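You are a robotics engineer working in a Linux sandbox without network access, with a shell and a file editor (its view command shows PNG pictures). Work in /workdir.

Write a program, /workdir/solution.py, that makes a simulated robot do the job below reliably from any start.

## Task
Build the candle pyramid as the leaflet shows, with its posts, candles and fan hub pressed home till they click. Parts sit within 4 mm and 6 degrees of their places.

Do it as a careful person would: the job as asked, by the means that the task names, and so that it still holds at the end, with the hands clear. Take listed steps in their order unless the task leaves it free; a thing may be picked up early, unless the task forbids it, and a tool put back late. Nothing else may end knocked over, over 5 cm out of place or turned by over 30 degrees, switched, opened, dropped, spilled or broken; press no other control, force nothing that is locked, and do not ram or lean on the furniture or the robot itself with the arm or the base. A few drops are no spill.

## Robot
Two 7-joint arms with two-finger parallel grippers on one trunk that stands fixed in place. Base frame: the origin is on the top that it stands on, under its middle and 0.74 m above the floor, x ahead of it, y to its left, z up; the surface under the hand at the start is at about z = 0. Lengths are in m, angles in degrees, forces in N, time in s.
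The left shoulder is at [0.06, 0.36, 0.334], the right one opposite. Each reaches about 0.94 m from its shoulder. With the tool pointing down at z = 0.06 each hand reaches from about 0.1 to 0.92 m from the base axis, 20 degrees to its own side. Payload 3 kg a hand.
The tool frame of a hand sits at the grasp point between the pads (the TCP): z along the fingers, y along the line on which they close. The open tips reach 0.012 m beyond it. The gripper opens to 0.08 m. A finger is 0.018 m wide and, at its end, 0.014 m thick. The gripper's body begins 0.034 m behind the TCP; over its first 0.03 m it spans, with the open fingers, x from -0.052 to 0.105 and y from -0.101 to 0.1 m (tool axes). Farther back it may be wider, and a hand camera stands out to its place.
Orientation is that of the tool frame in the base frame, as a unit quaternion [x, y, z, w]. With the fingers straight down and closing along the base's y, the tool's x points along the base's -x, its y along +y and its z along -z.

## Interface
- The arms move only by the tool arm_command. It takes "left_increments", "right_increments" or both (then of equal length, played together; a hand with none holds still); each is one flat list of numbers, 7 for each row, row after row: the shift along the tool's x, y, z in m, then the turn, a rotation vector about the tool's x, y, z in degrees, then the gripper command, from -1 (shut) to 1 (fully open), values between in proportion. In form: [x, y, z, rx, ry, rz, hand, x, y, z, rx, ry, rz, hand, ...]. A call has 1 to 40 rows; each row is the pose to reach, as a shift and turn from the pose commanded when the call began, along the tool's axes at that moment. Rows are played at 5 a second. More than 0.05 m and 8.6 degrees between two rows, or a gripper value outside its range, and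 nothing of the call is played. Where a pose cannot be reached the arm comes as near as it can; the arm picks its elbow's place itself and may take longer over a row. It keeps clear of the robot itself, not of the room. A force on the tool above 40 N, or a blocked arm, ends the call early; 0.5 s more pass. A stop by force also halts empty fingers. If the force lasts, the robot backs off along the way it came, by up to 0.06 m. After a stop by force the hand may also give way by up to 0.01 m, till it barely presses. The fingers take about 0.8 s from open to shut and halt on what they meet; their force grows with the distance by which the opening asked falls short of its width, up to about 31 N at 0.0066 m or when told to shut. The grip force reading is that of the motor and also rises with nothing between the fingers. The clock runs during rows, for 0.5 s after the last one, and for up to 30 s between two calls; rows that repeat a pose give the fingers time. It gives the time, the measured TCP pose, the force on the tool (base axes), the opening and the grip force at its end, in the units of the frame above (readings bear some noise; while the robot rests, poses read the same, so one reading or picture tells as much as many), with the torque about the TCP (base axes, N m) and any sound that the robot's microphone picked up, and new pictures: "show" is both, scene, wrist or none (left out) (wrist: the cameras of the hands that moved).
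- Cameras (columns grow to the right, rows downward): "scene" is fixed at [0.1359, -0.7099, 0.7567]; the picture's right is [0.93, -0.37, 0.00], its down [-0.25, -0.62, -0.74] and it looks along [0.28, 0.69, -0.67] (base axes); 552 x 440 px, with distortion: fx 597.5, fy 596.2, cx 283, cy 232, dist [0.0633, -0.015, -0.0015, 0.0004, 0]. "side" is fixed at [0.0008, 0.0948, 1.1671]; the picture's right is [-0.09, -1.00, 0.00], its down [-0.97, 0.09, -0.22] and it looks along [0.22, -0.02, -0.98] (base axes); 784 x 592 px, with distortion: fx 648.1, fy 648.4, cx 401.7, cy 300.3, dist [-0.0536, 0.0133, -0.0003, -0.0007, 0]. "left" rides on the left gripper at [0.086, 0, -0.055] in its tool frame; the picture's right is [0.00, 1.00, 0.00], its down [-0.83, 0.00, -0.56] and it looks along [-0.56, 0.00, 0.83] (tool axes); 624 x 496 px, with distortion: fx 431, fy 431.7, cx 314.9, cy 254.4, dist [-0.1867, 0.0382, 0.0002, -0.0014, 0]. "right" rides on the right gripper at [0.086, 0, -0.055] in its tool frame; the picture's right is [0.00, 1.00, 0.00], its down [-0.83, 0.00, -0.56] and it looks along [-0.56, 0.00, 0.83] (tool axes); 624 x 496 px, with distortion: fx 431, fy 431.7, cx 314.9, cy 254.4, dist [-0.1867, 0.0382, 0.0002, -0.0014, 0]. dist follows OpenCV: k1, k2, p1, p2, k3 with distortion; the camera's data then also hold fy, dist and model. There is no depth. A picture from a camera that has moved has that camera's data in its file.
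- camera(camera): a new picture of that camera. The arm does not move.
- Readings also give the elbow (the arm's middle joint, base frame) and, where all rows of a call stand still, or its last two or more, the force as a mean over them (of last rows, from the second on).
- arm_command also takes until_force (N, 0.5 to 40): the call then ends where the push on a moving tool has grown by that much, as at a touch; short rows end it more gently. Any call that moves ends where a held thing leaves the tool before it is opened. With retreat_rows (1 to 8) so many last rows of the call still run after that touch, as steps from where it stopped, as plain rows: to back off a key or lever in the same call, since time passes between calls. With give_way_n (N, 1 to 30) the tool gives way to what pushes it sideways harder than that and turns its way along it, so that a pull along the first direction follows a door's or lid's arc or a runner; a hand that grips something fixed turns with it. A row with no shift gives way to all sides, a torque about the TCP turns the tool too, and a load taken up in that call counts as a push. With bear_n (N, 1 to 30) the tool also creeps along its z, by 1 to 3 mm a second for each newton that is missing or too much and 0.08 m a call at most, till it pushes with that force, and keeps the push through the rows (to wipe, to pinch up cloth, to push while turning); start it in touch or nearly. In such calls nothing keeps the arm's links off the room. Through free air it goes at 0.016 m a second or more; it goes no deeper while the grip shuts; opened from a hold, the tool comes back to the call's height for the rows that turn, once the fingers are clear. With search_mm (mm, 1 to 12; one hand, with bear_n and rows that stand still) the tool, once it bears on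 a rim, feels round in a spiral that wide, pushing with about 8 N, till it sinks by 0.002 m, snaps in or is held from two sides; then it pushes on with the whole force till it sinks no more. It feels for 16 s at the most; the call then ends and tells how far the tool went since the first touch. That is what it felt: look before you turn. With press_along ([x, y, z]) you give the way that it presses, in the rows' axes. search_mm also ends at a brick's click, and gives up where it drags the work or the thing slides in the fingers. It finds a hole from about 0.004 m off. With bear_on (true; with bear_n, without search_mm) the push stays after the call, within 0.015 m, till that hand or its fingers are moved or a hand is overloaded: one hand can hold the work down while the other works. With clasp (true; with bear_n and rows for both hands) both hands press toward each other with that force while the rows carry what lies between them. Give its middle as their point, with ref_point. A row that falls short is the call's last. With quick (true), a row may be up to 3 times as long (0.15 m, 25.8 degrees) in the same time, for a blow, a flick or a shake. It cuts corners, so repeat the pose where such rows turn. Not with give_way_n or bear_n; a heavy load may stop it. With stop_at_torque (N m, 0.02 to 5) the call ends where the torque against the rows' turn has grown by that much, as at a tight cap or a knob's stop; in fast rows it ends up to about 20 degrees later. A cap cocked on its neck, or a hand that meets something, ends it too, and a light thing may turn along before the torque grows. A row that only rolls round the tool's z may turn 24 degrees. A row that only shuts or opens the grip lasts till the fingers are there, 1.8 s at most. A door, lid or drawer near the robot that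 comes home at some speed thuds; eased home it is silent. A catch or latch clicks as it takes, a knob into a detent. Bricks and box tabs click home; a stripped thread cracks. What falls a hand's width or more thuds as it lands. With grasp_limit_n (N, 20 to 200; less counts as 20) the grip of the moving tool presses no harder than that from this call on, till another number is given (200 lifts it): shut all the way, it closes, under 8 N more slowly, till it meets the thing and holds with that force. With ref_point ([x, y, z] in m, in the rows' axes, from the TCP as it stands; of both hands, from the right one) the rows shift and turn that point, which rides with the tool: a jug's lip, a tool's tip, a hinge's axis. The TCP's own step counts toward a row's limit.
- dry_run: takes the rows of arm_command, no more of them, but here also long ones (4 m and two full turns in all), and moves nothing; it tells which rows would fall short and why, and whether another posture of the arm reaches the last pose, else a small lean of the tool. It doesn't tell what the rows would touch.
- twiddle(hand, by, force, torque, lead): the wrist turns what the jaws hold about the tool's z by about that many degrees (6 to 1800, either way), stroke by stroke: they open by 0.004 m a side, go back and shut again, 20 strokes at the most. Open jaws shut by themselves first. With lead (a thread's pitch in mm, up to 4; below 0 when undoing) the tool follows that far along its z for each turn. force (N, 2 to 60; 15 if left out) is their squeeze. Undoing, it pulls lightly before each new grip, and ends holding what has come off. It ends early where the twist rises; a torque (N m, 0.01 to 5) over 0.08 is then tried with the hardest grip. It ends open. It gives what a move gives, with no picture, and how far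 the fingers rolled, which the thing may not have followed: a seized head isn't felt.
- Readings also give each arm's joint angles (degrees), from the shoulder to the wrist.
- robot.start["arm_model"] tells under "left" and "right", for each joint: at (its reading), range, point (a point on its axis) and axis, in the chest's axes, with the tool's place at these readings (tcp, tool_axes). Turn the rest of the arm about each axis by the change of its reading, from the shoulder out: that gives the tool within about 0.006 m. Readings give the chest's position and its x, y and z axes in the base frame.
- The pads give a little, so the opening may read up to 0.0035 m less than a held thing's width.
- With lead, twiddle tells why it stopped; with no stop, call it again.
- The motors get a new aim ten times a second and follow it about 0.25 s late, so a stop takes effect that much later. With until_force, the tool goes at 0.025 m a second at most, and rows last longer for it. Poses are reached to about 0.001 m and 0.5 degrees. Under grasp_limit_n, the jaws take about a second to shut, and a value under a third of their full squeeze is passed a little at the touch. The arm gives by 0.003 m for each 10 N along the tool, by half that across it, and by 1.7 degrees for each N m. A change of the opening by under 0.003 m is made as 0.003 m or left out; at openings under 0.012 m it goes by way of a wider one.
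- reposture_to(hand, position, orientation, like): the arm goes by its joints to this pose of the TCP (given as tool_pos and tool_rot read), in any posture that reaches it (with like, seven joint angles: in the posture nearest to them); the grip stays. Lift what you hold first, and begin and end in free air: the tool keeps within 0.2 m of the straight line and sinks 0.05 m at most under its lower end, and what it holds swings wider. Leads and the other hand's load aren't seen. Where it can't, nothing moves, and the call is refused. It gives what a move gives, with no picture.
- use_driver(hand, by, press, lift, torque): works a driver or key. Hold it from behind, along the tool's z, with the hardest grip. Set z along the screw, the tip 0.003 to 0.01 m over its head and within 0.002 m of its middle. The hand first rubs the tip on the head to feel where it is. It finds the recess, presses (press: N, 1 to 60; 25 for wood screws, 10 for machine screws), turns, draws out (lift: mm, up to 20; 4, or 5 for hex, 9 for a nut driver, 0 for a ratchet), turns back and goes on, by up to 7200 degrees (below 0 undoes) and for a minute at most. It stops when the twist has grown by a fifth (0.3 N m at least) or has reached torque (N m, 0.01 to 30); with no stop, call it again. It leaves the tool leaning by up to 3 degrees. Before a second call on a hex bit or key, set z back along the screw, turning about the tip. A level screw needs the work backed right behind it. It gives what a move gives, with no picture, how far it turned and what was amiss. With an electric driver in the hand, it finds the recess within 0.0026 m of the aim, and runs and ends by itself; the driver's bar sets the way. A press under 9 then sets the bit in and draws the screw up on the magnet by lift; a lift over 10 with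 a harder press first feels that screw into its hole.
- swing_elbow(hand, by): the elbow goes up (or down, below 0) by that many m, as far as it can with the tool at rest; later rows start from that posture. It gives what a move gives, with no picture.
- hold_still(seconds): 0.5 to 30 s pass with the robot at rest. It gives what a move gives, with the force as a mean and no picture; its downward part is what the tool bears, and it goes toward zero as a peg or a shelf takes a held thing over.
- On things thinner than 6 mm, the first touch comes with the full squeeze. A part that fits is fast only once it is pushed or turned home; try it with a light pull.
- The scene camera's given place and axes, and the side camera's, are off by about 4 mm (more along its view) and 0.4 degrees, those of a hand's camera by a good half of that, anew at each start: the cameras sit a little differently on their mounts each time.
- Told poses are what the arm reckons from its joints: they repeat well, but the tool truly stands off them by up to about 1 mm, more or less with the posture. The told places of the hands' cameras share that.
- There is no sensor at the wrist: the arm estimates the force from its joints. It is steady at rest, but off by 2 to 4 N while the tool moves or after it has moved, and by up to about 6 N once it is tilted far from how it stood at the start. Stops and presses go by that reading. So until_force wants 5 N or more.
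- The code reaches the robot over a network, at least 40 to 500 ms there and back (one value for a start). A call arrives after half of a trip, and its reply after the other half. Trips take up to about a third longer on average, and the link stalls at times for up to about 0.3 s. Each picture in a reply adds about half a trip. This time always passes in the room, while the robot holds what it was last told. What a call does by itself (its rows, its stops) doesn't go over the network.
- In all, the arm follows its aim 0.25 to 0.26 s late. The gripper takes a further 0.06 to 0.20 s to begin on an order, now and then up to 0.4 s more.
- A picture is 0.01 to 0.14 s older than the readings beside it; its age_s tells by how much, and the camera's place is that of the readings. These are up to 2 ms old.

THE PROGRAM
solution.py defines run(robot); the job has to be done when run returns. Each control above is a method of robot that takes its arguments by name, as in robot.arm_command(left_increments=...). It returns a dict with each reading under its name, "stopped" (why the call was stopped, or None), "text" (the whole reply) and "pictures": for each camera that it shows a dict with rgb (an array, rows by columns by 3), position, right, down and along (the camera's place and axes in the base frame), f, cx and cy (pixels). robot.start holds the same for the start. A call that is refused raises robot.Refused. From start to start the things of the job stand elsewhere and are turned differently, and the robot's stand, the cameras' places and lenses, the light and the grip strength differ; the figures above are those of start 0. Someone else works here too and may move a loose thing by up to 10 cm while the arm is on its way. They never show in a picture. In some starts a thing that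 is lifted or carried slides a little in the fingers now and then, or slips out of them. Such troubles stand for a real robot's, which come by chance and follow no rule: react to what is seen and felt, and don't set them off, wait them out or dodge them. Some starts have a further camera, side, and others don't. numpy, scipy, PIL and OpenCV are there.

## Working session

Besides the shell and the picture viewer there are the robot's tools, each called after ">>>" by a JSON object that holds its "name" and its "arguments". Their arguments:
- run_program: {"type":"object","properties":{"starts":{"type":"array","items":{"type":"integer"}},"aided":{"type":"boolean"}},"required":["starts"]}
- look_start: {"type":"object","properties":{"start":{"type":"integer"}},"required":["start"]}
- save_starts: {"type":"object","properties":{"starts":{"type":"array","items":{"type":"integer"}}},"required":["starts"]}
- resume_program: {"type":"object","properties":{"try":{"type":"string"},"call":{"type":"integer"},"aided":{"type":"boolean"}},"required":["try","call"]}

Start 0 reads:
t: 0.0
left_tool_pos: [0.5686, 0.3972, 0.3464]
left_tool_rot: [0.0, 1.0, 0.0, 0.0]
left_force: [0.0, 0.0, 0.0]
left_wrist_torque: [0.0, 0.0, 0.0]
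left_gripper_width: 0.0801
left_grasp_force: 0.1
left_joint angles: [-4.0, -7.0, -0.2, 124.5, 0.0, 62.5, -4.2]
left_elbow: [0.103, 0.363, 0.658]
right_tool_pos: [0.5743, -0.0287, 0.3398]
right_tool_rot: [-0.002, 1.0, 0.0, 0.0]
right_force: [0.0, 0.0, 0.0]
right_wrist_torque: [0.0, 0.0, 0.0]
right_gripper_width: 0.0801
right_grasp_force: 0.0
right_joint angles: [28.1, 10.8, 5.1, 103.5, -1.1, 65.8, 33.3]
right_elbow: [0.1799, -0.2881, 0.6291]
chest position: [0.0001, 0.0001, 0.3342]
chest axes: [[1.0, 0.0, 0.0], [0.0, 1.0, 0.0], [0.0, 0.0, 1.0]]
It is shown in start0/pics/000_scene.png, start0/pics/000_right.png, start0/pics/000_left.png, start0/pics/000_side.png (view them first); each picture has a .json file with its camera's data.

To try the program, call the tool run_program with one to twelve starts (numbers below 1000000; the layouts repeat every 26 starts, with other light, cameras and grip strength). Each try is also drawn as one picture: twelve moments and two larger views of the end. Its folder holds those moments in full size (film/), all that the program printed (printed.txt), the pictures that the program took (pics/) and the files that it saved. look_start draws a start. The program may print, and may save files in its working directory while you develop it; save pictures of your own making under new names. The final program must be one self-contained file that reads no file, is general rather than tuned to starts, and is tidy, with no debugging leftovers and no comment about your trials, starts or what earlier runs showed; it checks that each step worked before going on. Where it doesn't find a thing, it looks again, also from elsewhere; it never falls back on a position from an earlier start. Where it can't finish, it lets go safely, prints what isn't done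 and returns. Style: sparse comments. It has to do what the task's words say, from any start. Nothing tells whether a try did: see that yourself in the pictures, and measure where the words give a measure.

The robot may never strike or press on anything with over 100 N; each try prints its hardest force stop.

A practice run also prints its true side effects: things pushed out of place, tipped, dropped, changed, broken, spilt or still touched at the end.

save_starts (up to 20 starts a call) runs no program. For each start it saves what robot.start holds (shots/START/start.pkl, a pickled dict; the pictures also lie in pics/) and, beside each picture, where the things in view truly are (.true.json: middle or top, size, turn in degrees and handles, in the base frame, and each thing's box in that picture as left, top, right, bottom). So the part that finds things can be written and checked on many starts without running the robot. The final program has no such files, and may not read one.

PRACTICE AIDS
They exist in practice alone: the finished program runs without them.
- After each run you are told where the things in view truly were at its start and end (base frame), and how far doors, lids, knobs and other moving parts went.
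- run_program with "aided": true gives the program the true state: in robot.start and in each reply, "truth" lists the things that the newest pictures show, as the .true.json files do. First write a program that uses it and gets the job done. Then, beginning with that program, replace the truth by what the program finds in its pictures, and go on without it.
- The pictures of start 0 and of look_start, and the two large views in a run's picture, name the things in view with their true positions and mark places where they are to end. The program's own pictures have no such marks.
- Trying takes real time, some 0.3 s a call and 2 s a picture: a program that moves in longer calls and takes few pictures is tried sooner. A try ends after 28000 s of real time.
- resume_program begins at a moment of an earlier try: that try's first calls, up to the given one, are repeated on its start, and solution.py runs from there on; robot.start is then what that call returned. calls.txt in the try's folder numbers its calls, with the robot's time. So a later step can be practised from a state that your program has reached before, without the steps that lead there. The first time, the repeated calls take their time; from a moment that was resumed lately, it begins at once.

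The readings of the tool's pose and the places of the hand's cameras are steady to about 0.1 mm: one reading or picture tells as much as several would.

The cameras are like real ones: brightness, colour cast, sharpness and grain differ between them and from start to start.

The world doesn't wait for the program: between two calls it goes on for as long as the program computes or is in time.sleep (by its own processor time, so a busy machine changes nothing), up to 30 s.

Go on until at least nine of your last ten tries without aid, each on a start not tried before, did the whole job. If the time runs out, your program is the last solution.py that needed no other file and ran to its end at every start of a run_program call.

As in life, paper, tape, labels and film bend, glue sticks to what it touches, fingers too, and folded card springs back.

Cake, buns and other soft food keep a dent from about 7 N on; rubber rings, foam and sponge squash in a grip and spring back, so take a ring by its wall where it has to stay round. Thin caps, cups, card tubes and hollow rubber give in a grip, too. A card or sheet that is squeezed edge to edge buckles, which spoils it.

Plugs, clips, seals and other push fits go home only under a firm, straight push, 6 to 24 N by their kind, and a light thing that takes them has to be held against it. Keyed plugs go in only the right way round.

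```bash
cd /workdir && ls -laR . | head -50 && cat start0/pics/*.json | head -150
```

```text
.:
total 16
drwxr-xr-x  4 agent agent 4096 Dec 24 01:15 .
drwxr-xr-x 22 root  root  4096 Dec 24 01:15 ..
drwxr-xr-x  2 agent agent 4096 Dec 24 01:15 pics
drwxr-xr-x  3 agent agent 4096 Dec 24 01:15 start0

./pics:
total 8
drwxr-xr-x 2 agent agent 4096 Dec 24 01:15 .
drwxr-xr-x 4 agent agent 4096 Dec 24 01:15 ..

./start0:
total 12
drwxr-xr-x 3 agent agent 4096 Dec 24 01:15 .
drwxr-xr-x 4 agent agent 4096 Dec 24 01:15 ..
drwxr-xr-x 2 agent agent 4096 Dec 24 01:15 pics

./start0/pics:
total 1824
drwxr-xr-x 2 agent agent   4096 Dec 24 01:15 .
drwxr-xr-x 3 agent agent   4096 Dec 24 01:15 ..
-rw-r--r-- 1 agent agent    274 Jan  1  1970 000_left.json
-rw-r--r-- 1 agent agent 392898 Jan  1  1970 000_left.png
-rw-r--r-- 1 agent agent    276 Jan  1  1970 000_right.json
-rw-r--r-- 1 agent agent 406491 Jan  1  1970 000_right.png
-rw-r--r-- 1 agent agent    277 Jan  1  1970 000_scene.json
-rw-r--r-- 1 agent agent 334257 Jan  1  1970 000_scene.png
-rw-r--r-- 1 agent agent    278 Jan  1  1970 000_side.json
-rw-r--r-- 1 agent agent 701006 Jan  1  1970 000_side.png
{"position": [0.483, 0.3978, 0.4006], "right": [-0.0001, 1.0, -0.0017], "down": [0.8266, 0.001, 0.5627], "along": [0.5627, -0.0013, -0.8266], "f": 431.0, "cx": 314.9, "cy": 254.4, "fy": 431.7, "dist": [-0.1867, 0.0382, 0.0002, -0.0014, 0], "model": "radial", "age_s": 0.039}{"position": [0.4888, -0.0299, 0.3938], "right": [-0.0037, 1.0, -0.0023], "down": [0.8263, 0.0043, 0.5632], "along": [0.5632, 0.0002, -0.8263], "f": 431.0, "cx": 314.9, "cy": 254.4, "fy": 431.7, "dist": [-0.1867, 0.0382, 0.0002, -0.0014, 0], "model": "radial", "age_s": 0.046}{"position": [0.1359, -0.7099, 0.7567], "right": [0.9279, -0.3727, 0.0], "down": [-0.2502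, -0.6228, -0.7413], "along": [0.2763, 0.6879, -0.6712], "f": 597.5, "cx": 283.0, "cy": 232.0, "fy": 596.2, "dist": [0.0633, -0.015, -0.0015, 0.0004, 0], "model": "radial", "age_s": 0.017}{"position": [0.0008, 0.0948, 1.1671], "right": [-0.0889, -0.996, 0.0], "down": [-0.9713, 0.0867, -0.2217], "along": [0.2208, -0.0197, -0.9751], "f": 648.1, "cx": 401.7, "cy": 300.3, "fy": 648.4, "dist": [-0.0536, 0.0133, -0.0003, -0.0007, 0], "model": "radial", "age_s": 0.025}
```

View /workdir/start0/pics/000_scene.png

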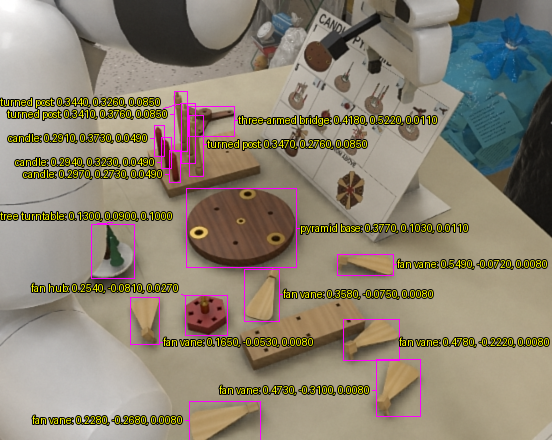

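View /workdir/start0/pics/000_right.png

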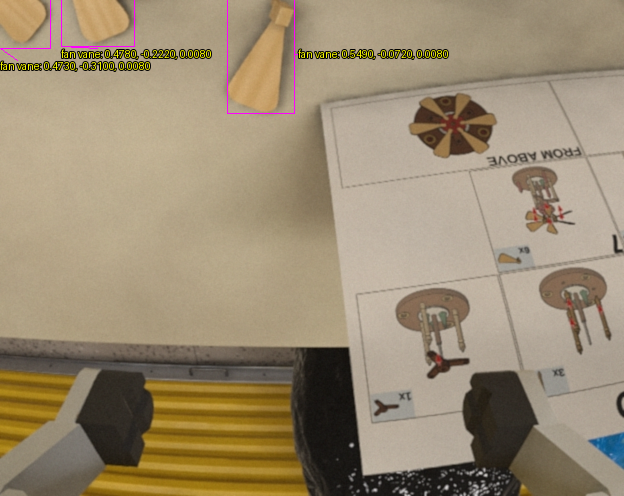

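View /workdir/start0/pics/000_left.png

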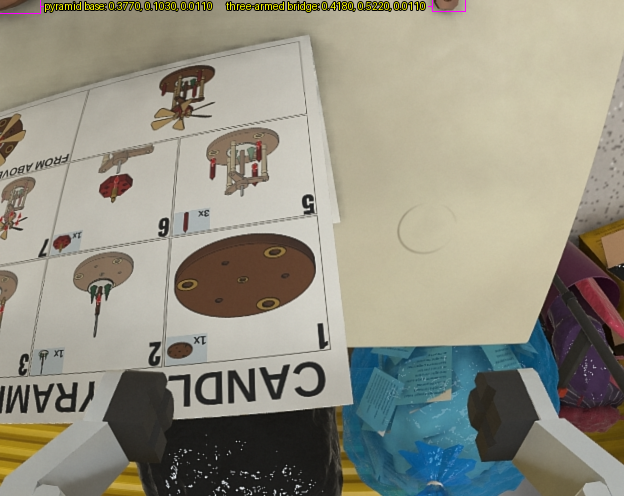

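View /workdir/start0/pics/000_side.png

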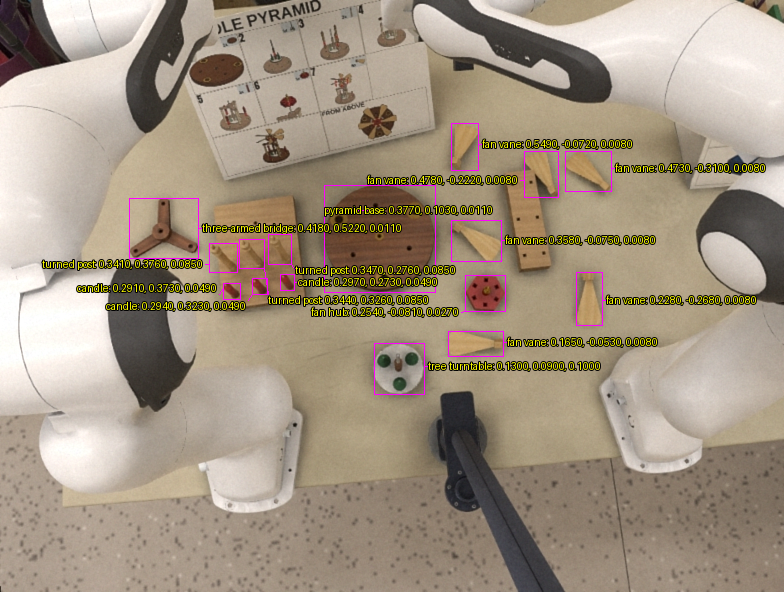

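>>> {"name": "save_starts", "arguments": {"starts": [0,1,2,3,4,5,6,7,8,9,10,11,12,13,14,15,16,17,18,19]}}

```text
shots/0: start.pkl, pics/000_scene.true.json, pics/000_right.true.json, pics/000_left.true.json, pics/000_side.true.json
shots/1: start.pkl, pics/000_scene.true.json, pics/000_right.true.json, pics/000_left.true.json, pics/000_side.true.json
shots/2: start.pkl, pics/000_scene.true.json, pics/000_right.true.json, pics/000_left.true.json, pics/000_side.true.json
shots/3: start.pkl, pics/000_scene.true.json, pics/000_right.true.json, pics/000_left.true.json, pics/000_side.true.json
shots/4: start.pkl, pics/000_scene.true.json, pics/000_right.true.json, pics/000_left.true.json, pics/000_side.true.json
shots/5: start.pkl, pics/000_scene.true.json, pics/000_right.true.json, pics/000_left.true.json, pics/000_side.true.json
shots/6: start.pkl, pics/000_scene.true.json, pics/000_right.true.json, pics/000_left.true.json, pics/000_side.true.json
shots/7: start.pkl, pics/000_scene.true.json, pics/000_right.true.json, pics/000_left.true.json, pics/000_side.true.json
shots/8: start.pkl, pics/000_scene.true.json, pics/000_right.true.json, pics/000_left.true.json, pics/000_side.true.json
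shots/9: start.pkl, pics/000_scene.true.json, pics/000_right.true.json, pics/000_left.true.json, pics/000_side.true.json
shots/10: start.pkl, pics/000_scene.true.json, pics/000_right.true.json, pics/000_left.true.json, pics/000_side.true.json
shots/11: start.pkl, pics/000_scene.true.json, pics/000_right.true.json, pics/000_left.true.json, pics/000_side.true.json
shots/12: start.pkl, pics/000_scene.true.json, pics/000_right.true.json, pics/000_left.true.json, pics/000_side.true.json
shots/13: start.pkl, pics/000_scene.true.json, pics/000_right.true.json, pics/000_left.true.json, pics/000_side.true.json
shots/14: start.pkl, pics/000_scene.true.json, pics/000_right.true.json, pics/000_left.true.json, pics/000_side.true.json
shots/15: start.pkl, pics/000_scene.true.json, pics/000_right.true.json, pics/000_left.true.json, pics/000_side.true.json
shots/16: start.pkl, pics/000_scene.true.json, pics/000_right.true.json, pics/000_left.true.json, pics/000_side.true.json
shots/17: start.pkl, pics/000_scene.true.json, pics/000_right.true.json, pics/000_left.true.json, pics/000_side.true.json
shots/18: start.pkl, pics/000_scene.true.json, pics/000_right.true.json, pics/000_left.true.json, pics/000_side.true.json
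shots/19: start.pkl, pics/000_scene.true.json, pics/000_right.true.json, pics/000_left.true.json, pics/000_side.true.json
```

```bash
cd /workdir && nproc && free -g && python3 -c "
import numpy, scipy, cv2, PIL, sys
print(sys.version, numpy.__version__, scipy.__version__, cv2.__version__, PIL.__version__)"; pip list 2>/dev/null; which gcc g++ cc
```

```text
2
               total        used        free      shared  buff/cache   available
Mem:               3           0           3           0           0           3
Swap:              0           0           0
3.13.15 (main, Aug  5 2026, 12:25:43) [GCC 15.3.0] 2.3.5 1.16.1 4.12.0 12.3.0which: no gcc in (/usr/local/sbin:/usr/local/bin:/usr/sbin:/usr/bin:/sbin:/bin)
which: no g++ in (/usr/local/sbin:/usr/local/bin:/usr/sbin:/usr/bin:/sbin:/bin)
which: no cc in (/usr/local/sbin:/usr/local/bin:/usr/sbin:/usr/bin:/sbin:/bin)
```

```bash
cd /workdir && ls shots/0 shots/0/pics && python3 -c "
import json
d=json.load(open('shots/0/pics/000_side.true.json'))
print(type(d))
for x in (d if isinstance(d,list) else d.items()): print(x)
"; python3 -c "
import pickle
d=pickle.load(open('/workdir/shots/0/start.pkl','rb'))
for k,v in d.items():
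    if k=='pictures':
        for c,p in v.items(): print(c,{a:(b if a!='rgb' else b.shape) for a,b in p.items()})
    else: print(k,':',v)
"
```

```text
shots/0:
pics
start.pkl

shots/0/pics:
000_left.json
000_left.png
000_left.true.json
000_right.json
000_right.png
000_right.true.json
000_scene.json
000_scene.png
000_scene.true.json
000_side.json
000_side.png
000_side.true.json
<class 'dict'>
('time_s', 0.0)
('things', [{'name': 'pyramid base', 'centre': [0.377, 0.103, 0.011], 'size': [0.204, 0.204, 0.022], 'yaw': -88.0, 'tilt': 0, 'foot_top_z': [0.0, 0.022], 'box': [324, 185, 435, 292]}, {'name': 'tree turntable', 'centre': [0.13, 0.09, 0.1], 'size': [0.088, 0.088, 0.2], 'yaw': -61.0, 'tilt': 0, 'foot_top_z': [0.0, 0.2], 'box': [374, 343, 424, 394]}, {'name': 'three-armed bridge', 'centre': [0.418, 0.522, 0.011], 'size': [0.129, 0.113, 0.022], 'yaw': 29.0, 'tilt': 0, 'foot_top_z': [0.0, 0.022], 'box': [129, 198, 198, 258]}, {'name': 'fan vane', 'centre': [0.165, -0.053, 0.008], 'size': [0.097, 0.042, 0.033], 'yaw': 82.0, 'tilt': 32, 'foot_top_z': [-0.026, 0.041], 'box': [448, 331, 503, 356]}, {'name': 'fan vane', 'centre': [0.358, -0.075, 0.008], 'size': [0.097, 0.042, 0.033], 'yaw': -129.0, 'tilt': 32, 'foot_top_z': [-0.026, 0.041], 'box': [451, 220, 501, 261]}, {'name': 'fan vane', 'centre': [0.478, -0.222, 0.008], 'size': [0.097, 0.042, 0.033], 'yaw': 15.0, 'tilt': 32, 'foot_top_z': [-0.026, 0.041], 'box': [524, 151, 558, 197]}, {'name': 'fan vane', 'centre': [0.228, -0.268, 0.008], 'size': [0.097, 0.042, 0.033], 'yaw': 174.0, 'tilt': 32, 'foot_top_z': [-0.026, 0.041], 'box': [576, 272, 602, 325]}, {'name': 'fan vane', 'centre': [0.549, -0.072, 0.008], 'size': [0.097, 0.042, 0.033], 'yaw': -23.0, 'tilt': 32, 'foot_top_z': [-0.026, 0.041], 'box': [451, 123, 478, 170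]}, {'name': 'fan vane', 'centre': [0.473, -0.31, 0.008], 'size': [0.097, 0.042, 0.033], 'yaw': 36.0, 'tilt': 32, 'foot_top_z': [-0.026, 0.041], 'box': [565, 151, 611, 191]}, {'name': 'turned post', 'centre': [0.341, 0.376, 0.085], 'size': [0.015, 0.015, 0.149], 'yaw': -87.0, 'tilt': 0, 'foot_top_z': [0.01, 0.159], 'box': [209, 243, 237, 272]}, {'name': 'turned post', 'centre': [0.344, 0.326, 0.085], 'size': [0.015, 0.015, 0.149], 'yaw': -87.0, 'tilt': 0, 'foot_top_z': [0.01, 0.159], 'box': [239, 239, 264, 268]}, {'name': 'turned post', 'centre': [0.347, 0.276, 0.085], 'size': [0.015, 0.015, 0.149], 'yaw': -87.0, 'tilt': 0, 'foot_top_z': [0.01, 0.159], 'box': [268, 234, 291, 264]}, {'name': 'candle', 'centre': [0.291, 0.373, 0.049], 'size': [0.014, 0.014, 0.078], 'yaw': -87.0, 'tilt': 0, 'foot_top_z': [0.01, 0.088], 'box': [223, 283, 240, 299]}, {'name': 'candle', 'centre': [0.294, 0.323, 0.049], 'size': [0.014, 0.014, 0.078], 'yaw': -87.0, 'tilt': 0, 'foot_top_z': [0.01, 0.088], 'box': [252, 278, 267, 294]}, {'name': 'candle', 'centre': [0.297, 0.273, 0.049], 'size': [0.014, 0.014, 0.078], 'yaw': -87.0, 'tilt': 0, 'foot_top_z': [0.01, 0.088], 'box': [280, 274, 294, 290]}, {'name': 'fan hub', 'centre': [0.254, -0.081, 0.027], 'size': [0.062, 0.072, 0.054], 'yaw': -69.0, 'tilt': 0, 'foot_top_z': [0.0, 0.054], 'box': [465, 275, 505, 311]}])
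stopped : None
text : t: 0.0
left_tool_pos: [0.5686, 0.3972, 0.3464]
left_tool_rot: [0.0, 1.0, 0.0, 0.0]
left_force: [0.0, 0.0, 0.0]
left_wrist_torque: [0.0, 0.0, 0.0]
left_gripper_width: 0.0801
left_grasp_force: 0.1
left_joint angles: [-4.0, -7.0, -0.2, 124.5, 0.0, 62.5, -4.2]
left_elbow: [0.103, 0.363, 0.658]
right_tool_pos: [0.5743, -0.0287, 0.3398]
right_tool_rot: [-0.002, 1.0, 0.0, 0.0]
right_force: [0.0, 0.0, 0.0]
right_wrist_torque: [0.0, 0.0, 0.0]
right_gripper_width: 0.0801
right_grasp_force: 0.0
right_joint angles: [28.1, 10.8, 5.1, 103.5, -1.1, 65.8, 33.3]
right_elbow: [0.1799, -0.2881, 0.6291]
chest position: [0.0001, 0.0001, 0.3342]
chest axes: [[1.0, 0.0, 0.0], [0.0, 1.0, 0.0], [0.0, 0.0, 1.0]]
t : 0.0
left_tool_pos : [0.5686, 0.3972, 0.3464]
left_tool_rot : [0.0, 1.0, 0.0, 0.0]
left_force : [0.0, 0.0, 0.0]
left_wrist_torque : [0.0, 0.0, 0.0]
left_gripper_width : 0.0801
left_grasp_force : 0.1
left_joint angles : [-4.0, -7.0, -0.2, 124.5, 0.0, 62.5, -4.2]
left_elbow : [0.103, 0.363, 0.658]
right_tool_pos : [0.5743, -0.0287, 0.3398]
right_tool_rot : [-0.002, 1.0, 0.0, 0.0]
right_force : [0.0, 0.0, 0.0]
right_wrist_torque : [0.0, 0.0, 0.0]
right_gripper_width : 0.0801
right_grasp_force : 0.0
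right_joint angles : [28.1, 10.8, 5.1, 103.5, -1.1, 65.8, 33.3]
right_elbow : [0.1799, -0.2881, 0.6291]
chest position : [0.0001, 0.0001, 0.3342]
chest axes : [[1.0, 0.0, 0.0], [0.0, 1.0, 0.0], [0.0, 0.0, 1.0]]
scene {'position': array([ 0.1359, -0.7099,  0.7567]), 'right': array([ 0.9279, -0.3727,  0.    ]), 'down': array([-0.2502, -0.6228, -0.7413]), 'along': array([ 0.2763,  0.6879, -0.6712]), 'f': 597.5, 'cx': 283.0, 'cy': 232.0, 'fy': 596.2, 'dist': array([ 0.0633, -0.015 , -0.0015,  0.0004,  0.    ]), 'model': 'radial', 'age_s': 0.017, 'rgb': (440, 552, 3)}
right {'position': array([ 0.4888, -0.0299,  0.3938]), 'right': array([-0.0037,  1.    , -0.0023]), 'down': array([0.8263, 0.0043, 0.5632]), 'along': array([ 5.632e-01,  2.000e-04, -8.263e-01]), 'f': 431.0, 'cx': 314.9, 'cy': 254.4, 'fy': 431.7, 'dist': array([-0.1867,  0.0382,  0.0002, -0.0014,  0.    ]), 'model': 'radial', 'age_s': 0.046, 'rgb': (496, 624, 3)}
left {'position': array([0.483 , 0.3978, 0.4006]), 'right': array([-1.0e-04,  1.0e+00, -1.7e-03]), 'down': array([0.8266, 0.001 , 0.5627]), 'along': array([ 0.5627, -0.0013, -0.8266]), 'f': 431.0, 'cx': 314.9, 'cy': 254.4, 'fy': 431.7, 'dist': array([-0.1867,  0.0382,  0.0002, -0.0014,  0.    ]), 'model': 'radial', 'age_s': 0.039, 'rgb': (496, 624, 3)}
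side {'position': array([8.0000e-04, 9.4800e-02, 1.1671e+00]), 'right': array([-0.0889, -0.996 ,  0.    ]), 'down': array([-0.9713,  0.0867, -0.2217]), 'along': array([ 0.2208, -0.0197, -0.9751]), 'f': 648.1, 'cx': 401.7, 'cy': 300.3, 'fy': 648.4, 'dist': array([-0.0536,  0.0133, -0.0003, -0.0007,  0.    ]), 'model': 'radial', 'age_s': 0.025, 'rgb': (592, 784, 3)}
arm_model : {'left': {'at': [-3.95, -6.99, -0.23, 124.53, -0.04, 62.47, -4.18], 'range': [[-164.0, 164.0], [-99.0, 99.0], [-164.0, 164.0], [6.0, 174.0], [-164.0, 164.0], [-33.0, 179.0], [-209.0, 119.0]], 'point': [[0.06, 0.36, 0.0], [0.06, 0.36, 0.0], [0.0216, 0.3573, 0.3137], [0.1033, 0.3633, 0.3237], [0.4809, 0.3909, 0.2193], [0.4809, 0.3909, 0.2193], [0.5687, 0.3973, 0.1123]], 'axis': [[0.0, 0.0, -1.0], [-0.0689, 0.9976, 0.0], [0.1214, 0.0084, -0.9926], [-0.073, 0.9973, -0.0005], [-0.8844, -0.0645, 0.4623], [-0.0727, 0.9974, 0.0001], [0.0002, 0.0, 1.0]], 'slides': [False, False, False, False, False, False, False], 'tcp': [0.5686, 0.3973, 0.0123], 'tool_axes': [[-1.0, 0.0002, 0.0002], [0.0002, 1.0, 0.0], [-0.0002, 0.0, -1.0]]}, 'right': {'at': [28.06, 10.77, 5.09, 103.48, -1.07, 65.82, 33.32], 'range': [[-164.0, 164.0], [-99.0, 99.0], [-164.0, 164.0], [6.0, 174.0], [-164.0, 164.0], [-33.0, 179.0], [-209.0, 119.0]], 'point': [[0.06, -0.36, 0.0], [0.06, -0.36, 0.0], [0.1121, -0.3322, 0.3105], [0.1799, -0.2878, 0.2951], [0.5011, -0.0771, 0.2129], [0.5011, -0.0771, 0.2129], [0.5744, -0.0286, 0.1059]], 'axis': [[0.0, 0.0, 1.0], [-0.4703, 0.8825, 0.0], [0.165, 0.0879, 0.9824], [-0.5454, 0.838, 0.0166], [0.7607, 0.5033, -0.41], [-0.5519, 0.8339, -0.0004], [-0.0001, -0.0006, -1.0]], 'slides': [False, False, False, False, False, False, False], 'tcp': [0.5744, -0.0287, 0.0059], 'tool_axes': [[-1.0, -0.0032, 0.0001], [-0.0032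, 1.0, -0.0006], [-0.0001, -0.0006, -1.0]]}}
```

```bash
cd /workdir && python3 -c "
import json,pickle,glob
for s in range(20):
    d=pickle.load(open(f'shots/{s}/start.pkl','rb'))
    print('==',s,list(d['pictures']),d['left_tool_pos'],d['right_tool_pos'],d['chest position'], d['arm_model']['left']['point'][0], d['arm_model']['right']['point'][0])
    for c in ('scene','side','left'):
        if c in d['pictures']:
            p=d['pictures'][c]; print('  ',c,p['position'],p['along'],p['f'],p['rgb'].shape,p['dist'])
    seen={}
    for f in glob.glob(f'shots/{s}/pics/*.true.json'):
        j=json.load(open(f))
        for t in j['things']:
            seen[(t['name'],tuple(t['centre']))]=t
    for k in sorted(seen):
        t=seen[k]
        print('    ',t['name'],t['centre'],t['size'],t['yaw'],t['tilt'])
" | head -230
```

```text
== 0 ['scene', 'right', 'left', 'side'] [0.5686, 0.3972, 0.3464] [0.5743, -0.0287, 0.3398] [0.0001, 0.0001, 0.3342] [0.06, 0.36, 0.0] [0.06, -0.36, 0.0]
   scene [ 0.1359 -0.7099  0.7567] [ 0.2763  0.6879 -0.6712] 597.5 (440, 552, 3) [ 0.0633 -0.015  -0.0015  0.0004  0.    ]
   side [8.0000e-04 9.4800e-02 1.1671e+00] [ 0.2208 -0.0197 -0.9751] 648.1 (592, 784, 3) [-0.0536  0.0133 -0.0003 -0.0007  0.    ]
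   left [0.483  0.3978 0.4006] [ 0.5627 -0.0013 -0.8266] 431.0 (496, 624, 3) [-0.1867  0.0382  0.0002 -0.0014  0.    ]
     candle [0.291, 0.373, 0.049] [0.014, 0.014, 0.078] -87.0 0
     candle [0.294, 0.323, 0.049] [0.014, 0.014, 0.078] -87.0 0
     candle [0.297, 0.273, 0.049] [0.014, 0.014, 0.078] -87.0 0
     fan hub [0.254, -0.081, 0.027] [0.062, 0.072, 0.054] -69.0 0
     fan vane [0.165, -0.053, 0.008] [0.097, 0.042, 0.033] 82.0 32
     fan vane [0.228, -0.268, 0.008] [0.097, 0.042, 0.033] 174.0 32
     fan vane [0.358, -0.075, 0.008] [0.097, 0.042, 0.033] -129.0 32
     fan vane [0.473, -0.31, 0.008] [0.097, 0.042, 0.033] 36.0 32
     fan vane [0.478, -0.222, 0.008] [0.097, 0.042, 0.033] 15.0 32
     fan vane [0.549, -0.072, 0.008] [0.097, 0.042, 0.033] -23.0 32
     pyramid base [0.377, 0.103, 0.011] [0.204, 0.204, 0.022] -88.0 0
     three-armed bridge [0.418, 0.522, 0.011] [0.129, 0.113, 0.022] 29.0 0
     tree turntable [0.13, 0.09, 0.1] [0.088, 0.088, 0.2] -61.0 0
     turned post [0.341, 0.376, 0.085] [0.015, 0.015, 0.149] -87.0 0
     turned post [0.344, 0.326, 0.085] [0.015, 0.015, 0.149] -87.0 0
     turned post [0.347, 0.276, 0.085] [0.015, 0.015, 0.149] -87.0 0
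== 1 ['scene', 'right', 'left', 'side'] [0.5022, 0.2982, 0.2798] [0.56, -0.1121, 0.2842] [-0.0001, -0.0001, 0.334] [0.06, 0.36, 0.0] [0.06, -0.36, 0.0]
   scene [ 0.3408 -0.6571  0.8624] [ 0.0357  0.5979 -0.8008] 527.8 (440, 552, 3) [ 0.0633 -0.015  -0.0015  0.0004  0.    ]
   side [-0.1238  0.0416  1.1275] [ 0.4249  0.011  -0.9052] 756.6 (592, 784, 3) [-0.0536  0.0133 -0.0003 -0.0007  0.    ]
   left [0.4164 0.2986 0.3343] [ 5.618e-01 -5.000e-04 -8.272e-01] 431.0 (496, 624, 3) [-0.1867  0.0382  0.0002 -0.0014  0.    ]
     candle [0.326, 0.257, 0.049] [0.014, 0.014, 0.078] -93.0 0
     candle [0.328, 0.307, 0.049] [0.014, 0.014, 0.078] -93.0 0
     candle [0.33, 0.357, 0.049] [0.014, 0.014, 0.078] -93.0 0
     fan hub [0.169, 0.02, 0.027] [0.062, 0.072, 0.054] 68.0 0
     fan vane [0.202, -0.284, 0.008] [0.097, 0.042, 0.033] 119.0 32
     fan vane [0.294, -0.201, 0.008] [0.097, 0.042, 0.033] 83.0 32
     fan vane [0.357, -0.133, 0.008] [0.097, 0.042, 0.033] 79.0 32
     fan vane [0.434, -0.339, 0.008] [0.097, 0.042, 0.033] 73.0 32
     fan vane [0.465, -0.131, 0.008] [0.097, 0.042, 0.033] -76.0 32
     fan vane [0.54, -0.302, 0.008] [0.097, 0.042, 0.033] 29.0 32
     pyramid base [0.396, 0.054, 0.011] [0.204, 0.204, 0.022] -91.0 0
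     three-armed bridge [0.441, 0.536, 0.011] [0.129, 0.113, 0.022] -66.0 0
     tree turntable [0.214, 0.186, 0.1] [0.088, 0.088, 0.2] 76.0 0
     turned post [0.375, 0.255, 0.085] [0.015, 0.015, 0.149] -93.0 0
     turned post [0.378, 0.305, 0.085] [0.015, 0.015, 0.149] -93.0 0
     turned post [0.38, 0.355, 0.085] [0.015, 0.015, 0.149] -93.0 0
== 2 ['scene', 'right', 'left', 'side'] [0.5697, 0.2753, 0.2859] [0.5153, -0.2121, 0.2584] [0.0, -0.0003, 0.334] [0.06, 0.36, 0.0] [0.06, -0.36, 0.0]
   scene [ 0.0483 -0.7162  0.7481] [ 0.2219  0.685  -0.6939] 525.0 (440, 552, 3) [ 0.0633 -0.015  -0.0015  0.0004  0.    ]
   side [0.1535 0.0415 1.1185] [ 0.1095 -0.0029 -0.994 ] 577.4 (592, 784, 3) [-0.0536  0.0133 -0.0003 -0.0007  0.    ]
   left [0.4837 0.2753 0.3403] [ 5.613e-01  5.000e-04 -8.276e-01] 431.0 (496, 624, 3) [-0.1867  0.0382  0.0002 -0.0014  0.    ]
     candle [0.231, 0.243, 0.049] [0.014, 0.014, 0.078] -89.0 0
     candle [0.232, 0.193, 0.049] [0.014, 0.014, 0.078] -89.0 0
     candle [0.233, 0.143, 0.049] [0.014, 0.014, 0.078] -89.0 0
     fan hub [0.22, -0.186, 0.027] [0.062, 0.072, 0.054] -129.0 0
     fan vane [0.168, -0.061, 0.008] [0.097, 0.042, 0.033] -147.0 32
     fan vane [0.345, -0.365, 0.008] [0.097, 0.042, 0.033] 68.0 32
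     fan vane [0.385, -0.213, 0.03] [0.097, 0.042, 0.033] 90.0 2
     fan vane [0.455, -0.213, 0.03] [0.097, 0.042, 0.033] 90.0 2
     fan vane [0.465, -0.34, 0.02] [0.097, 0.042, 0.033] 79.0 29
     fan vane [0.54, -0.247, 0.008] [0.097, 0.042, 0.033] 106.0 32
     pyramid base [0.387, -0.003, 0.011] [0.204, 0.204, 0.022] -90.0 0
     three-armed bridge [0.359, 0.375, 0.011] [0.129, 0.113, 0.022] 3.0 0
     tree turntable [0.463, 0.256, 0.09] [0.088, 0.088, 0.2] -92.0 27
     turned post [0.281, 0.244, 0.085] [0.015, 0.015, 0.149] -89.0 0
     turned post [0.282, 0.194, 0.085] [0.015, 0.015, 0.149] -89.0 0
     turned post [0.283, 0.144, 0.085] [0.015, 0.015, 0.149] -89.0 0
== 3 ['scene', 'right', 'left', 'side'] [0.5179, 0.2038, 0.3461] [0.5111, -0.1922, 0.2866] [-0.0, -0.0001, 0.3339] [0.06, 0.36, 0.0] [0.06, -0.36, 0.0]
   scene [0.2882 1.1158 0.9875] [ 0.0263 -0.7242 -0.6891] 601.8 (440, 552, 3) [ 0.0633 -0.015  -0.0015  0.0004  0.    ]
   side [-0.0602  0.1502  1.0691] [ 0.3865 -0.0962 -0.9173] 744.3 (592, 784, 3) [-0.0536  0.0133 -0.0003 -0.0007  0.    ]
   left [0.4324 0.2039 0.4001] [ 0.5631 -0.0013 -0.8263] 431.0 (496, 624, 3) [-0.1867  0.0382  0.0002 -0.0014  0.    ]
     candle [0.331, 0.212, 0.049] [0.014, 0.014, 0.078] -95.0 0
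     candle [0.335, 0.262, 0.049] [0.014, 0.014, 0.078] -95.0 0
     candle [0.34, 0.311, 0.049] [0.014, 0.014, 0.078] -95.0 0
     fan hub [0.152, 0.038, 0.027] [0.062, 0.072, 0.054] 145.0 0
     fan vane [0.188, -0.181, 0.008] [0.097, 0.042, 0.033] 117.0 32
     fan vane [0.236, -0.335, 0.008] [0.097, 0.042, 0.033] -112.0 32
     fan vane [0.309, -0.2, 0.008] [0.097, 0.042, 0.033] -158.0 32
     fan vane [0.339, -0.361, 0.008] [0.097, 0.042, 0.033] 59.0 32
     fan vane [0.487, -0.331, 0.008] [0.097, 0.042, 0.033] -155.0 32
     fan vane [0.542, -0.191, 0.008] [0.097, 0.042, 0.033] -115.0 32
     pyramid base [0.401, 0.013, 0.011] [0.204, 0.204, 0.022] -97.0 0
     three-armed bridge [0.425, 0.48, 0.011] [0.129, 0.113, 0.022] -111.0 0
     tree turntable [0.212, 0.268, 0.1] [0.088, 0.088, 0.2] 86.0 0
     turned post [0.381, 0.207, 0.085] [0.015, 0.015, 0.149] -95.0 0
     turned post [0.385, 0.257, 0.085] [0.015, 0.015, 0.149] -95.0 0
     turned post [0.389, 0.307, 0.085] [0.015, 0.015, 0.149] -95.0 0
== 4 ['scene', 'right', 'left', 'side'] [0.6116, 0.2845, 0.2561] [0.6181, -0.2211, 0.2616] [0.0001, 0.0, 0.334] [0.06, 0.36, 0.0] [0.06, -0.36, 0.0]
   scene [1.1405 0.556  0.8083] [-0.579  -0.4634 -0.6708] 491.4 (440, 552, 3) [ 0.0633 -0.015  -0.0015  0.0004  0.    ]
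   side [0.7977 0.1841 1.5083] [-0.1595 -0.0824 -0.9838] 756.6 (592, 784, 3) [-0.0536  0.0133 -0.0003 -0.0007  0.    ]
   left [0.526  0.285  0.3104] [ 0.5595 -0.0024 -0.8288] 431.0 (496, 624, 3) [-0.1867  0.0382  0.0002 -0.0014  0.    ]
     candle [0.523, -0.142, 0.049] [0.014, 0.014, 0.078] 101.0 0
     candle [0.533, -0.191, 0.049] [0.014, 0.014, 0.078] 101.0 0
     candle [0.543, -0.24, 0.049] [0.014, 0.014, 0.078] 101.0 0
     fan hub [0.718, 0.056, 0.027] [0.062, 0.072, 0.054] -78.0 0
     fan vane [0.292, 0.299, 0.008] [0.097, 0.042, 0.033] 162.0 32
     fan vane [0.341, 0.405, 0.008] [0.097, 0.042, 0.033] -94.0 32
     fan vane [0.418, 0.471, 0.008] [0.097, 0.042, 0.033] 172.0 32
     fan vane [0.451, 0.267, 0.008] [0.097, 0.042, 0.033] 0.0 32
     fan vane [0.625, 0.404, 0.008] [0.097, 0.042, 0.033] 5.0 32
     fan vane [0.669, 0.266, 0.008] [0.097, 0.042, 0.033] -59.0 32
     pyramid base [0.448, 0.076, 0.011] [0.204, 0.204, 0.022] 90.0 0
     three-armed bridge [0.53, -0.409, 0.011] [0.129, 0.113, 0.022] -16.0 0
     tree turntable [0.755, -0.098, 0.1] [0.088, 0.088, 0.2] -72.0 0
     turned post [0.474, -0.152, 0.085] [0.015, 0.015, 0.149] 101.0 0
     turned post [0.484, -0.201, 0.085] [0.015, 0.015, 0.149] 101.0 0
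     turned post [0.493, -0.25, 0.085] [0.015, 0.015, 0.149] 101.0 0
== 5 ['scene', 'right', 'left', 'side'] [0.6212, 0.2969, 0.2851] [0.5996, -0.3057, 0.3297] [-0.0, -0.0001, 0.3337] [0.06, 0.36, 0.0] [0.06, -0.36, 0.0]
   scene [1.118  0.6302 0.8276] [-0.5568 -0.5062 -0.6586] 501.2 (440, 552, 3) [ 0.0633 -0.015  -0.0015  0.0004  0.    ]
   side [0.8533 0.0441 1.1848] [-0.2188 -0.0237 -0.9755] 641.9 (592, 784, 3) [-0.0536  0.0133 -0.0003 -0.0007  0.    ]
   left [0.5352 0.2964 0.3395] [ 5.626e-01 -1.000e-04 -8.267e-01] 431.0 (496, 624, 3) [-0.1867  0.0382  0.0002 -0.0014  0.    ]
     candle [0.518, -0.156, 0.049] [0.014, 0.014, 0.078] 102.0 0
     candle [0.528, -0.205, 0.049] [0.014, 0.014, 0.078] 102.0 0
     candle [0.539, -0.254, 0.049] [0.014, 0.014, 0.078] 102.0 0
     fan hub [0.686, -0.008, 0.027] [0.062, 0.072, 0.054] 31.0 0
     fan vane [0.314, 0.293, 0.008] [0.097, 0.042, 0.033] 78.0 32
     fan vane [0.37, 0.459, 0.008] [0.097, 0.042, 0.033] -52.0 32
     fan vane [0.479, 0.359, 0.03] [0.097, 0.042, 0.033] 67.0 2
     fan vane [0.638, 0.371, 0.008] [0.097, 0.042, 0.033] 109.0 32
     fan vane [0.667, 0.256, 0.008] [0.097, 0.042, 0.033] -36.0 32
     fan vane [0.691, 0.144, 0.008] [0.097, 0.042, 0.033] -162.0 32
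     pyramid base [0.483, 0.052, 0.011] [0.204, 0.204, 0.022] 114.0 0
     three-armed bridge [0.312, -0.414, 0.011] [0.129, 0.113, 0.022] -169.0 0
     tree turntable [0.401, -0.232, 0.104] [0.088, 0.088, 0.2] 122.0 0
     turned post [0.469, -0.167, 0.085] [0.015, 0.015, 0.149] 102.0 0
     turned post [0.479, -0.215, 0.085] [0.015, 0.015, 0.149] 102.0 0
     turned post [0.49, -0.264, 0.085] [0.015, 0.015, 0.149] 102.0 0
== 6 ['scene', 'right', 'left', 'side'] [0.5116, 0.218, 0.2768] [0.6, -0.2813, 0.2949] [0.0, -0.0001, 0.3341] [0.06, 0.36, 0.0] [0.06, -0.36, 0.0]
   scene [-0.1083 -0.1673  0.963 ] [ 0.5409  0.2119 -0.8139] 517.5 (440, 552, 3) [ 0.0633 -0.015  -0.0015  0.0004  0.    ]
   side [0.8471 0.1521 1.1148] [-0.3119 -0.0881 -0.946 ] 737.7 (592, 784, 3) [-0.0536  0.0133 -0.0003 -0.0007  0.    ]
   left [0.4261 0.2183 0.3313] [ 5.622e-01  5.000e-04 -8.269e-01] 431.0 (496, 624, 3) [-0.1867  0.0382  0.0002 -0.0014  0.    ]
     candle [0.516, -0.152, 0.049] [0.014, 0.014, 0.078] 95.0 0
     candle [0.52, -0.201, 0.049] [0.014, 0.014, 0.078] 95.0 0
     candle [0.523, -0.251, 0.049] [0.014, 0.014, 0.078] 95.0 0
     fan hub [0.631, 0.085, 0.027] [0.062, 0.072, 0.054] 136.0 0
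     fan vane [0.253, 0.387, 0.008] [0.097, 0.042, 0.033] 151.0 32
     fan vane [0.325, 0.265, 0.03] [0.097, 0.042, 0.033] -81.0 2
     fan vane [0.463, 0.288, 0.03] [0.097, 0.042, 0.033] -81.0 2
     fan vane [0.478, 0.458, 0.008] [0.097, 0.042, 0.033] -11.0 32
     fan vane [0.638, 0.185, 0.008] [0.097, 0.042, 0.033] 170.0 32
     fan vane [0.643, 0.398, 0.008] [0.097, 0.042, 0.033] -54.0 32
     pyramid base [0.448, 0.056, 0.011] [0.204, 0.204, 0.022] 86.0 0
     three-armed bridge [0.381, -0.422, 0.011] [0.129, 0.113, 0.022] -117.0 0
     tree turntable [0.737, -0.05, 0.1] [0.088, 0.088, 0.2] -127.0 0
     turned post [0.466, -0.156, 0.085] [0.015, 0.015, 0.149] 95.0 0
     turned post [0.47, -0.205, 0.085] [0.015, 0.015, 0.149] 95.0 0
     turned post [0.474, -0.255, 0.085] [0.015, 0.015, 0.149] 95.0 0
== 7 ['scene', 'right', 'left', 'side'] [0.6328, 0.1682, 0.3238] [0.4889, -0.2719, 0.281] [-0.0001, 0.0, 0.3341] [0.06, 0.36, 0.0] [0.06, -0.36, 0.0]
   scene [0.604  1.1761 0.8422] [-0.1778 -0.8005 -0.5723] 609.7 (440, 552, 3) [ 0.0633 -0.015  -0.0015  0.0004  0.    ]
   side [-0.0237 -0.0439  1.1377] [ 0.2595  0.0595 -0.9639] 665.7 (592, 784, 3) [-0.0536  0.0133 -0.0003 -0.0007  0.    ]
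   left [0.5471 0.1685 0.3778] [ 5.620e-01  5.000e-04 -8.271e-01] 431.0 (496, 624, 3) [-0.1867  0.0382  0.0002 -0.0014  0.    ]
     candle [0.205, 0.251, 0.049] [0.014, 0.014, 0.078] -88.0 0
     candle [0.207, 0.201, 0.049] [0.014, 0.014, 0.078] -88.0 0
     candle [0.209, 0.151, 0.049] [0.014, 0.014, 0.078] -88.0 0
     fan hub [0.202, -0.218, 0.027] [0.062, 0.072, 0.054] -39.0 0
     fan vane [0.178, -0.051, 0.008] [0.097, 0.042, 0.033] 102.0 32
     fan vane [0.305, -0.365, 0.008] [0.097, 0.042, 0.033] -19.0 32
     fan vane [0.385, -0.337, 0.03] [0.097, 0.042, 0.033] -90.0 2
     fan vane [0.395, -0.191, 0.008] [0.097, 0.042, 0.033] -119.0 32
     fan vane [0.521, -0.37, 0.008] [0.097, 0.042, 0.033] 77.0 32
     fan vane [0.528, -0.179, 0.008] [0.097, 0.042, 0.033] -3.0 32
     pyramid base [0.349, -0.008, 0.011] [0.204, 0.204, 0.022] -86.0 0
     three-armed bridge [0.348, 0.424, 0.011] [0.129, 0.113, 0.022] -81.0 0
     tree turntable [0.337, 0.206, 0.104] [0.088, 0.088, 0.2] -68.0 0
     turned post [0.255, 0.253, 0.085] [0.015, 0.015, 0.149] -88.0 0
     turned post [0.257, 0.203, 0.085] [0.015, 0.015, 0.149] -88.0 0
     turned post [0.259, 0.153, 0.085] [0.015, 0.015, 0.149] -88.0 0
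== 8 ['scene', 'right', 'left', 'side'] [0.5236, 0.2332, 0.3038] [0.4874, -0.2685, 0.3068] [-0.0, 0.0, 0.3341] [0.06, 0.36, 0.0] [0.06, -0.36, 0.0]
   scene [0.064  0.7698 0.7965] [ 0.2576 -0.6351 -0.7282] 412.0 (440, 552, 3) [ 0.0633 -0.015  -0.0015  0.0004  0.    ]
   side [-0.0317  0.1388  1.0983] [ 0.3831 -0.1468 -0.912 ] 756.6 (592, 784, 3) [-0.0536  0.0133 -0.0003 -0.0007  0.    ]
   left [0.438  0.233  0.3582] [ 0.5635 -0.0031 -0.8261] 431.0 (496, 624, 3) [-0.1867  0.0382  0.0002 -0.0014  0.    ]
     candle [0.321, 0.291, 0.049] [0.014, 0.014, 0.078] -86.0 0
     candle [0.324, 0.241, 0.049] [0.014, 0.014, 0.078] -86.0 0
     candle [0.328, 0.191, 0.049] [0.014, 0.014, 0.078] -86.0 0
     fan hub [0.239, -0.167, 0.027] [0.062, 0.072, 0.054] -84.0 0
     fan vane [0.158, -0.126, 0.008] [0.097, 0.042, 0.033] 87.0 32
     fan vane [0.31, -0.364, 0.008] [0.097, 0.042, 0.033] -146.0 32
     fan vane [0.315, -0.213, 0.03] [0.097, 0.042, 0.033] 90.0 2
     fan vane [0.385, -0.213, 0.03] [0.097, 0.042, 0.033] 90.0 2
     fan vane [0.41, -0.404, 0.008] [0.097, 0.042, 0.033] 90.0 32
     fan vane [0.477, -0.19, 0.008] [0.097, 0.042, 0.033] -165.0 32
     pyramid base [0.364, 0.036, 0.011] [0.204, 0.204, 0.022] -6.0 0
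     three-armed bridge [0.353, 0.464, 0.011] [0.129, 0.113, 0.022] -28.0 0
     tree turntable [0.454, 0.251, 0.104] [0.088, 0.088, 0.2] -66.0 0
     turned post [0.37, 0.295, 0.085] [0.015, 0.015, 0.149] -86.0 0
     turned post [0.374, 0.245, 0.085] [0.015, 0.015, 0.149] -86.0 0
     turned post [0.378, 0.195, 0.085] [0.015, 0.015, 0.149] -86.0 0
== 9 ['scene', 'right', 'left', 'side'] [0.5383, 0.2274, 0.3224] [0.5822, -0.2151, 0.2809] [-0.0002, 0.0001, 0.3339] [0.06, 0.36, 0.0] [0.06, -0.36, 0.0]
   scene [1.0415 0.5389 0.761 ] [-0.4915 -0.5598 -0.6671] 466.6 (440, 552, 3) [ 0.0633 -0.015  -0.0015  0.0004  0.    ]
   side [ 0.8297 -0.3002  1.4773] [-0.1356  0.1861 -0.9731] 690.6 (592, 784, 3) [-0.0536  0.0133 -0.0003 -0.0007  0.    ]
   left [0.4526 0.2276 0.3767] [ 5.634e-01 -7.000e-04 -8.262e-01] 431.0 (496, 624, 3) [-0.1867  0.0382  0.0002 -0.0014  0.    ]
     candle [0.593, -0.342, 0.049] [0.014, 0.014, 0.078] 88.0 0
     candle [0.595, -0.292, 0.049] [0.014, 0.014, 0.078] 88.0 0
     candle [0.597, -0.242, 0.049] [0.014, 0.014, 0.078] 88.0 0
     fan hub [0.623, 0.148, 0.027] [0.062, 0.072, 0.054] 64.0 0
     fan vane [0.295, 0.193, 0.008] [0.097, 0.042, 0.033] -160.0 32
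     fan vane [0.363, 0.323, 0.008] [0.097, 0.042, 0.033] -155.0 32
     fan vane [0.453, 0.118, 0.008] [0.097, 0.042, 0.033] 123.0 32
     fan vane [0.465, 0.287, 0.03] [0.097, 0.042, 0.033] 90.0 2
     fan vane [0.535, 0.287, 0.03] [0.097, 0.042, 0.033] 90.0 2
     fan vane [0.599, 0.299, 0.008] [0.097, 0.042, 0.033] 94.0 32
     pyramid base [0.599, -0.073, 0.011] [0.204, 0.204, 0.022] -170.0 0
     three-armed bridge [0.586, -0.472, 0.011] [0.129, 0.113, 0.022] 57.0 0
     tree turntable [0.465, -0.287, 0.104] [0.088, 0.088, 0.2] 108.0 0
     turned post [0.543, -0.34, 0.085] [0.015, 0.015, 0.149] 88.0 0
     turned post [0.545, -0.29, 0.085] [0.015, 0.015, 0.149] 88.0 0
     turned post [0.547, -0.24, 0.085] [0.015, 0.015, 0.149] 88.0 0
== 10 ['scene', 'right', 'left', 'side'] [0.6155, 0.2473, 0.2783] [0.565, -0.201, 0.3399] [-0.0, -0.0001, 0.334] [0.06, 0.36, 0.0] [0.06, -0.36, 0.0]
   scene [0.1916 0.8939 0.7875] [ 0.1748 -0.6739 -0.7179] 467.5 (440, 552, 3) [ 0.0633 -0.015  -0.0015  0.0004  0.    ]
   side [ 0.0582 -0.7858  0.7876] [ 0.3442  0.6454 -0.6819] 628.1 (592, 784, 3) [-0.0536  0.0133 -0.0003 -0.0007  0.    ]
   left [0.5301 0.2471 0.3322] [ 5.636e-01 -7.000e-04 -8.261e-01] 431.0 (496, 624, 3) [-0.1867  0.0382  0.0002 -0.0014  0.    ]
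     candle [0.217, 0.209, 0.049] [0.014, 0.014, 0.078] -90.0 0
     candle [0.217, 0.259, 0.049] [0.014, 0.014, 0.078] -90.0 0
     candle [0.217, 0.309, 0.049] [0.014, 0.014, 0.078] -90.0 0
     fan hub [0.157, -0.226, 0.027] [0.062, 0.072, 0.054] -117.0 0
     fan vane [0.145, 0.022, 0.008] [0.097, 0.042, 0.033] 75.0 32
     fan vane [0.266, -0.396, 0.008] [0.097, 0.042, 0.033] -155.0 32
     fan vane [0.271, -0.265, 0.021] [0.097, 0.042, 0.033] -61.0 20
     fan vane [0.383, -0.171, 0.008] [0.097, 0.042, 0.033] 34.0 32
     fan vane [0.516, -0.422, 0.008] [0.097, 0.042, 0.033] -113.0 32
     fan vane [0.54, -0.225, 0.008] [0.097, 0.042, 0.033] 146.0 32
     pyramid base [0.349, 0.006, 0.011] [0.204, 0.204, 0.022] -89.0 0
     three-armed bridge [0.305, 0.48, 0.011] [0.129, 0.113, 0.022] 25.0 0
     tree turntable [0.474, 0.249, 0.09] [0.088, 0.088, 0.2] -138.0 27
     turned post [0.267, 0.209, 0.085] [0.015, 0.015, 0.149] -90.0 0
     turned post [0.267, 0.259, 0.085] [0.015, 0.015, 0.149] -90.0 0
     turned post [0.267, 0.309, 0.085] [0.015, 0.015, 0.149] -90.0 0
== 11 ['scene', 'right', 'left', 'side'] [0.5436, 0.2118, 0.3443] [0.515, -0.2709, 0.2945] [-0.0003, 0.0001, 0.334] [0.06, 0.36, 0.0] [0.06, -0.36, 0.0]
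   scene [0.0647 0.8239 0.6811] [ 0.2863 -0.7106 -0.6426] 437.8 (440, 552, 3) [ 0.0633 -0.015  -0.0015  0.0004  0.    ]
   side [0.1157 0.0256 1.1395] [ 0.2088  0.0017 -0.978 ] 700.0 (592, 784, 3) [-0.0536  0.0133 -0.0003 -0.0007  0.    ]
   left [0.4583 0.2117 0.3988] [ 0.5613  0.0023 -0.8277] 431.0 (496, 624, 3) [-0.1867  0.0382  0.0002 -0.0014  0.    ]
     candle [0.303, 0.188, 0.049] [0.014, 0.014, 0.078] -97.0 0
     candle [0.309, 0.237, 0.049] [0.014, 0.014, 0.078] -97.0 0
     candle [0.316, 0.287, 0.049] [0.014, 0.014, 0.078] -97.0 0
     fan hub [0.172, -0.251, 0.027] [0.062, 0.072, 0.054] -159.0 0
     fan vane [0.168, -0.04, 0.008] [0.097, 0.042, 0.033] 161.0 32
     fan vane [0.272, -0.412, 0.008] [0.097, 0.042, 0.033] -179.0 32Exception ignored on flushing sys.stdout:
BrokenPipeError: [Errno 32] Broken pipe
```

```bash
cd /workdir && mkdir -p v && python3 -c "
import pickle,cv2,numpy as np
for cam in ('side','scene'):
  for part in range(2):
    ims=[]
    for s in range(part*9+1,part*9+10):
        d=pickle.load(open(f'shots/{s}/start.pkl','rb'))
        im=cv2.resize(d['pictures'][cam]['rgb'][:,:,::-1],(640,490))
        cv2.putText(im,str(s),(10,30),0,1,(0,0,255),2)
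        ims.append(im)
    cv2.imwrite(f'v/m_{cam}{part}.png',np.vstack([np.hstack(ims[i*3:i*3+3]) for i in range(3)]))
"
```

```text
(no output)
```

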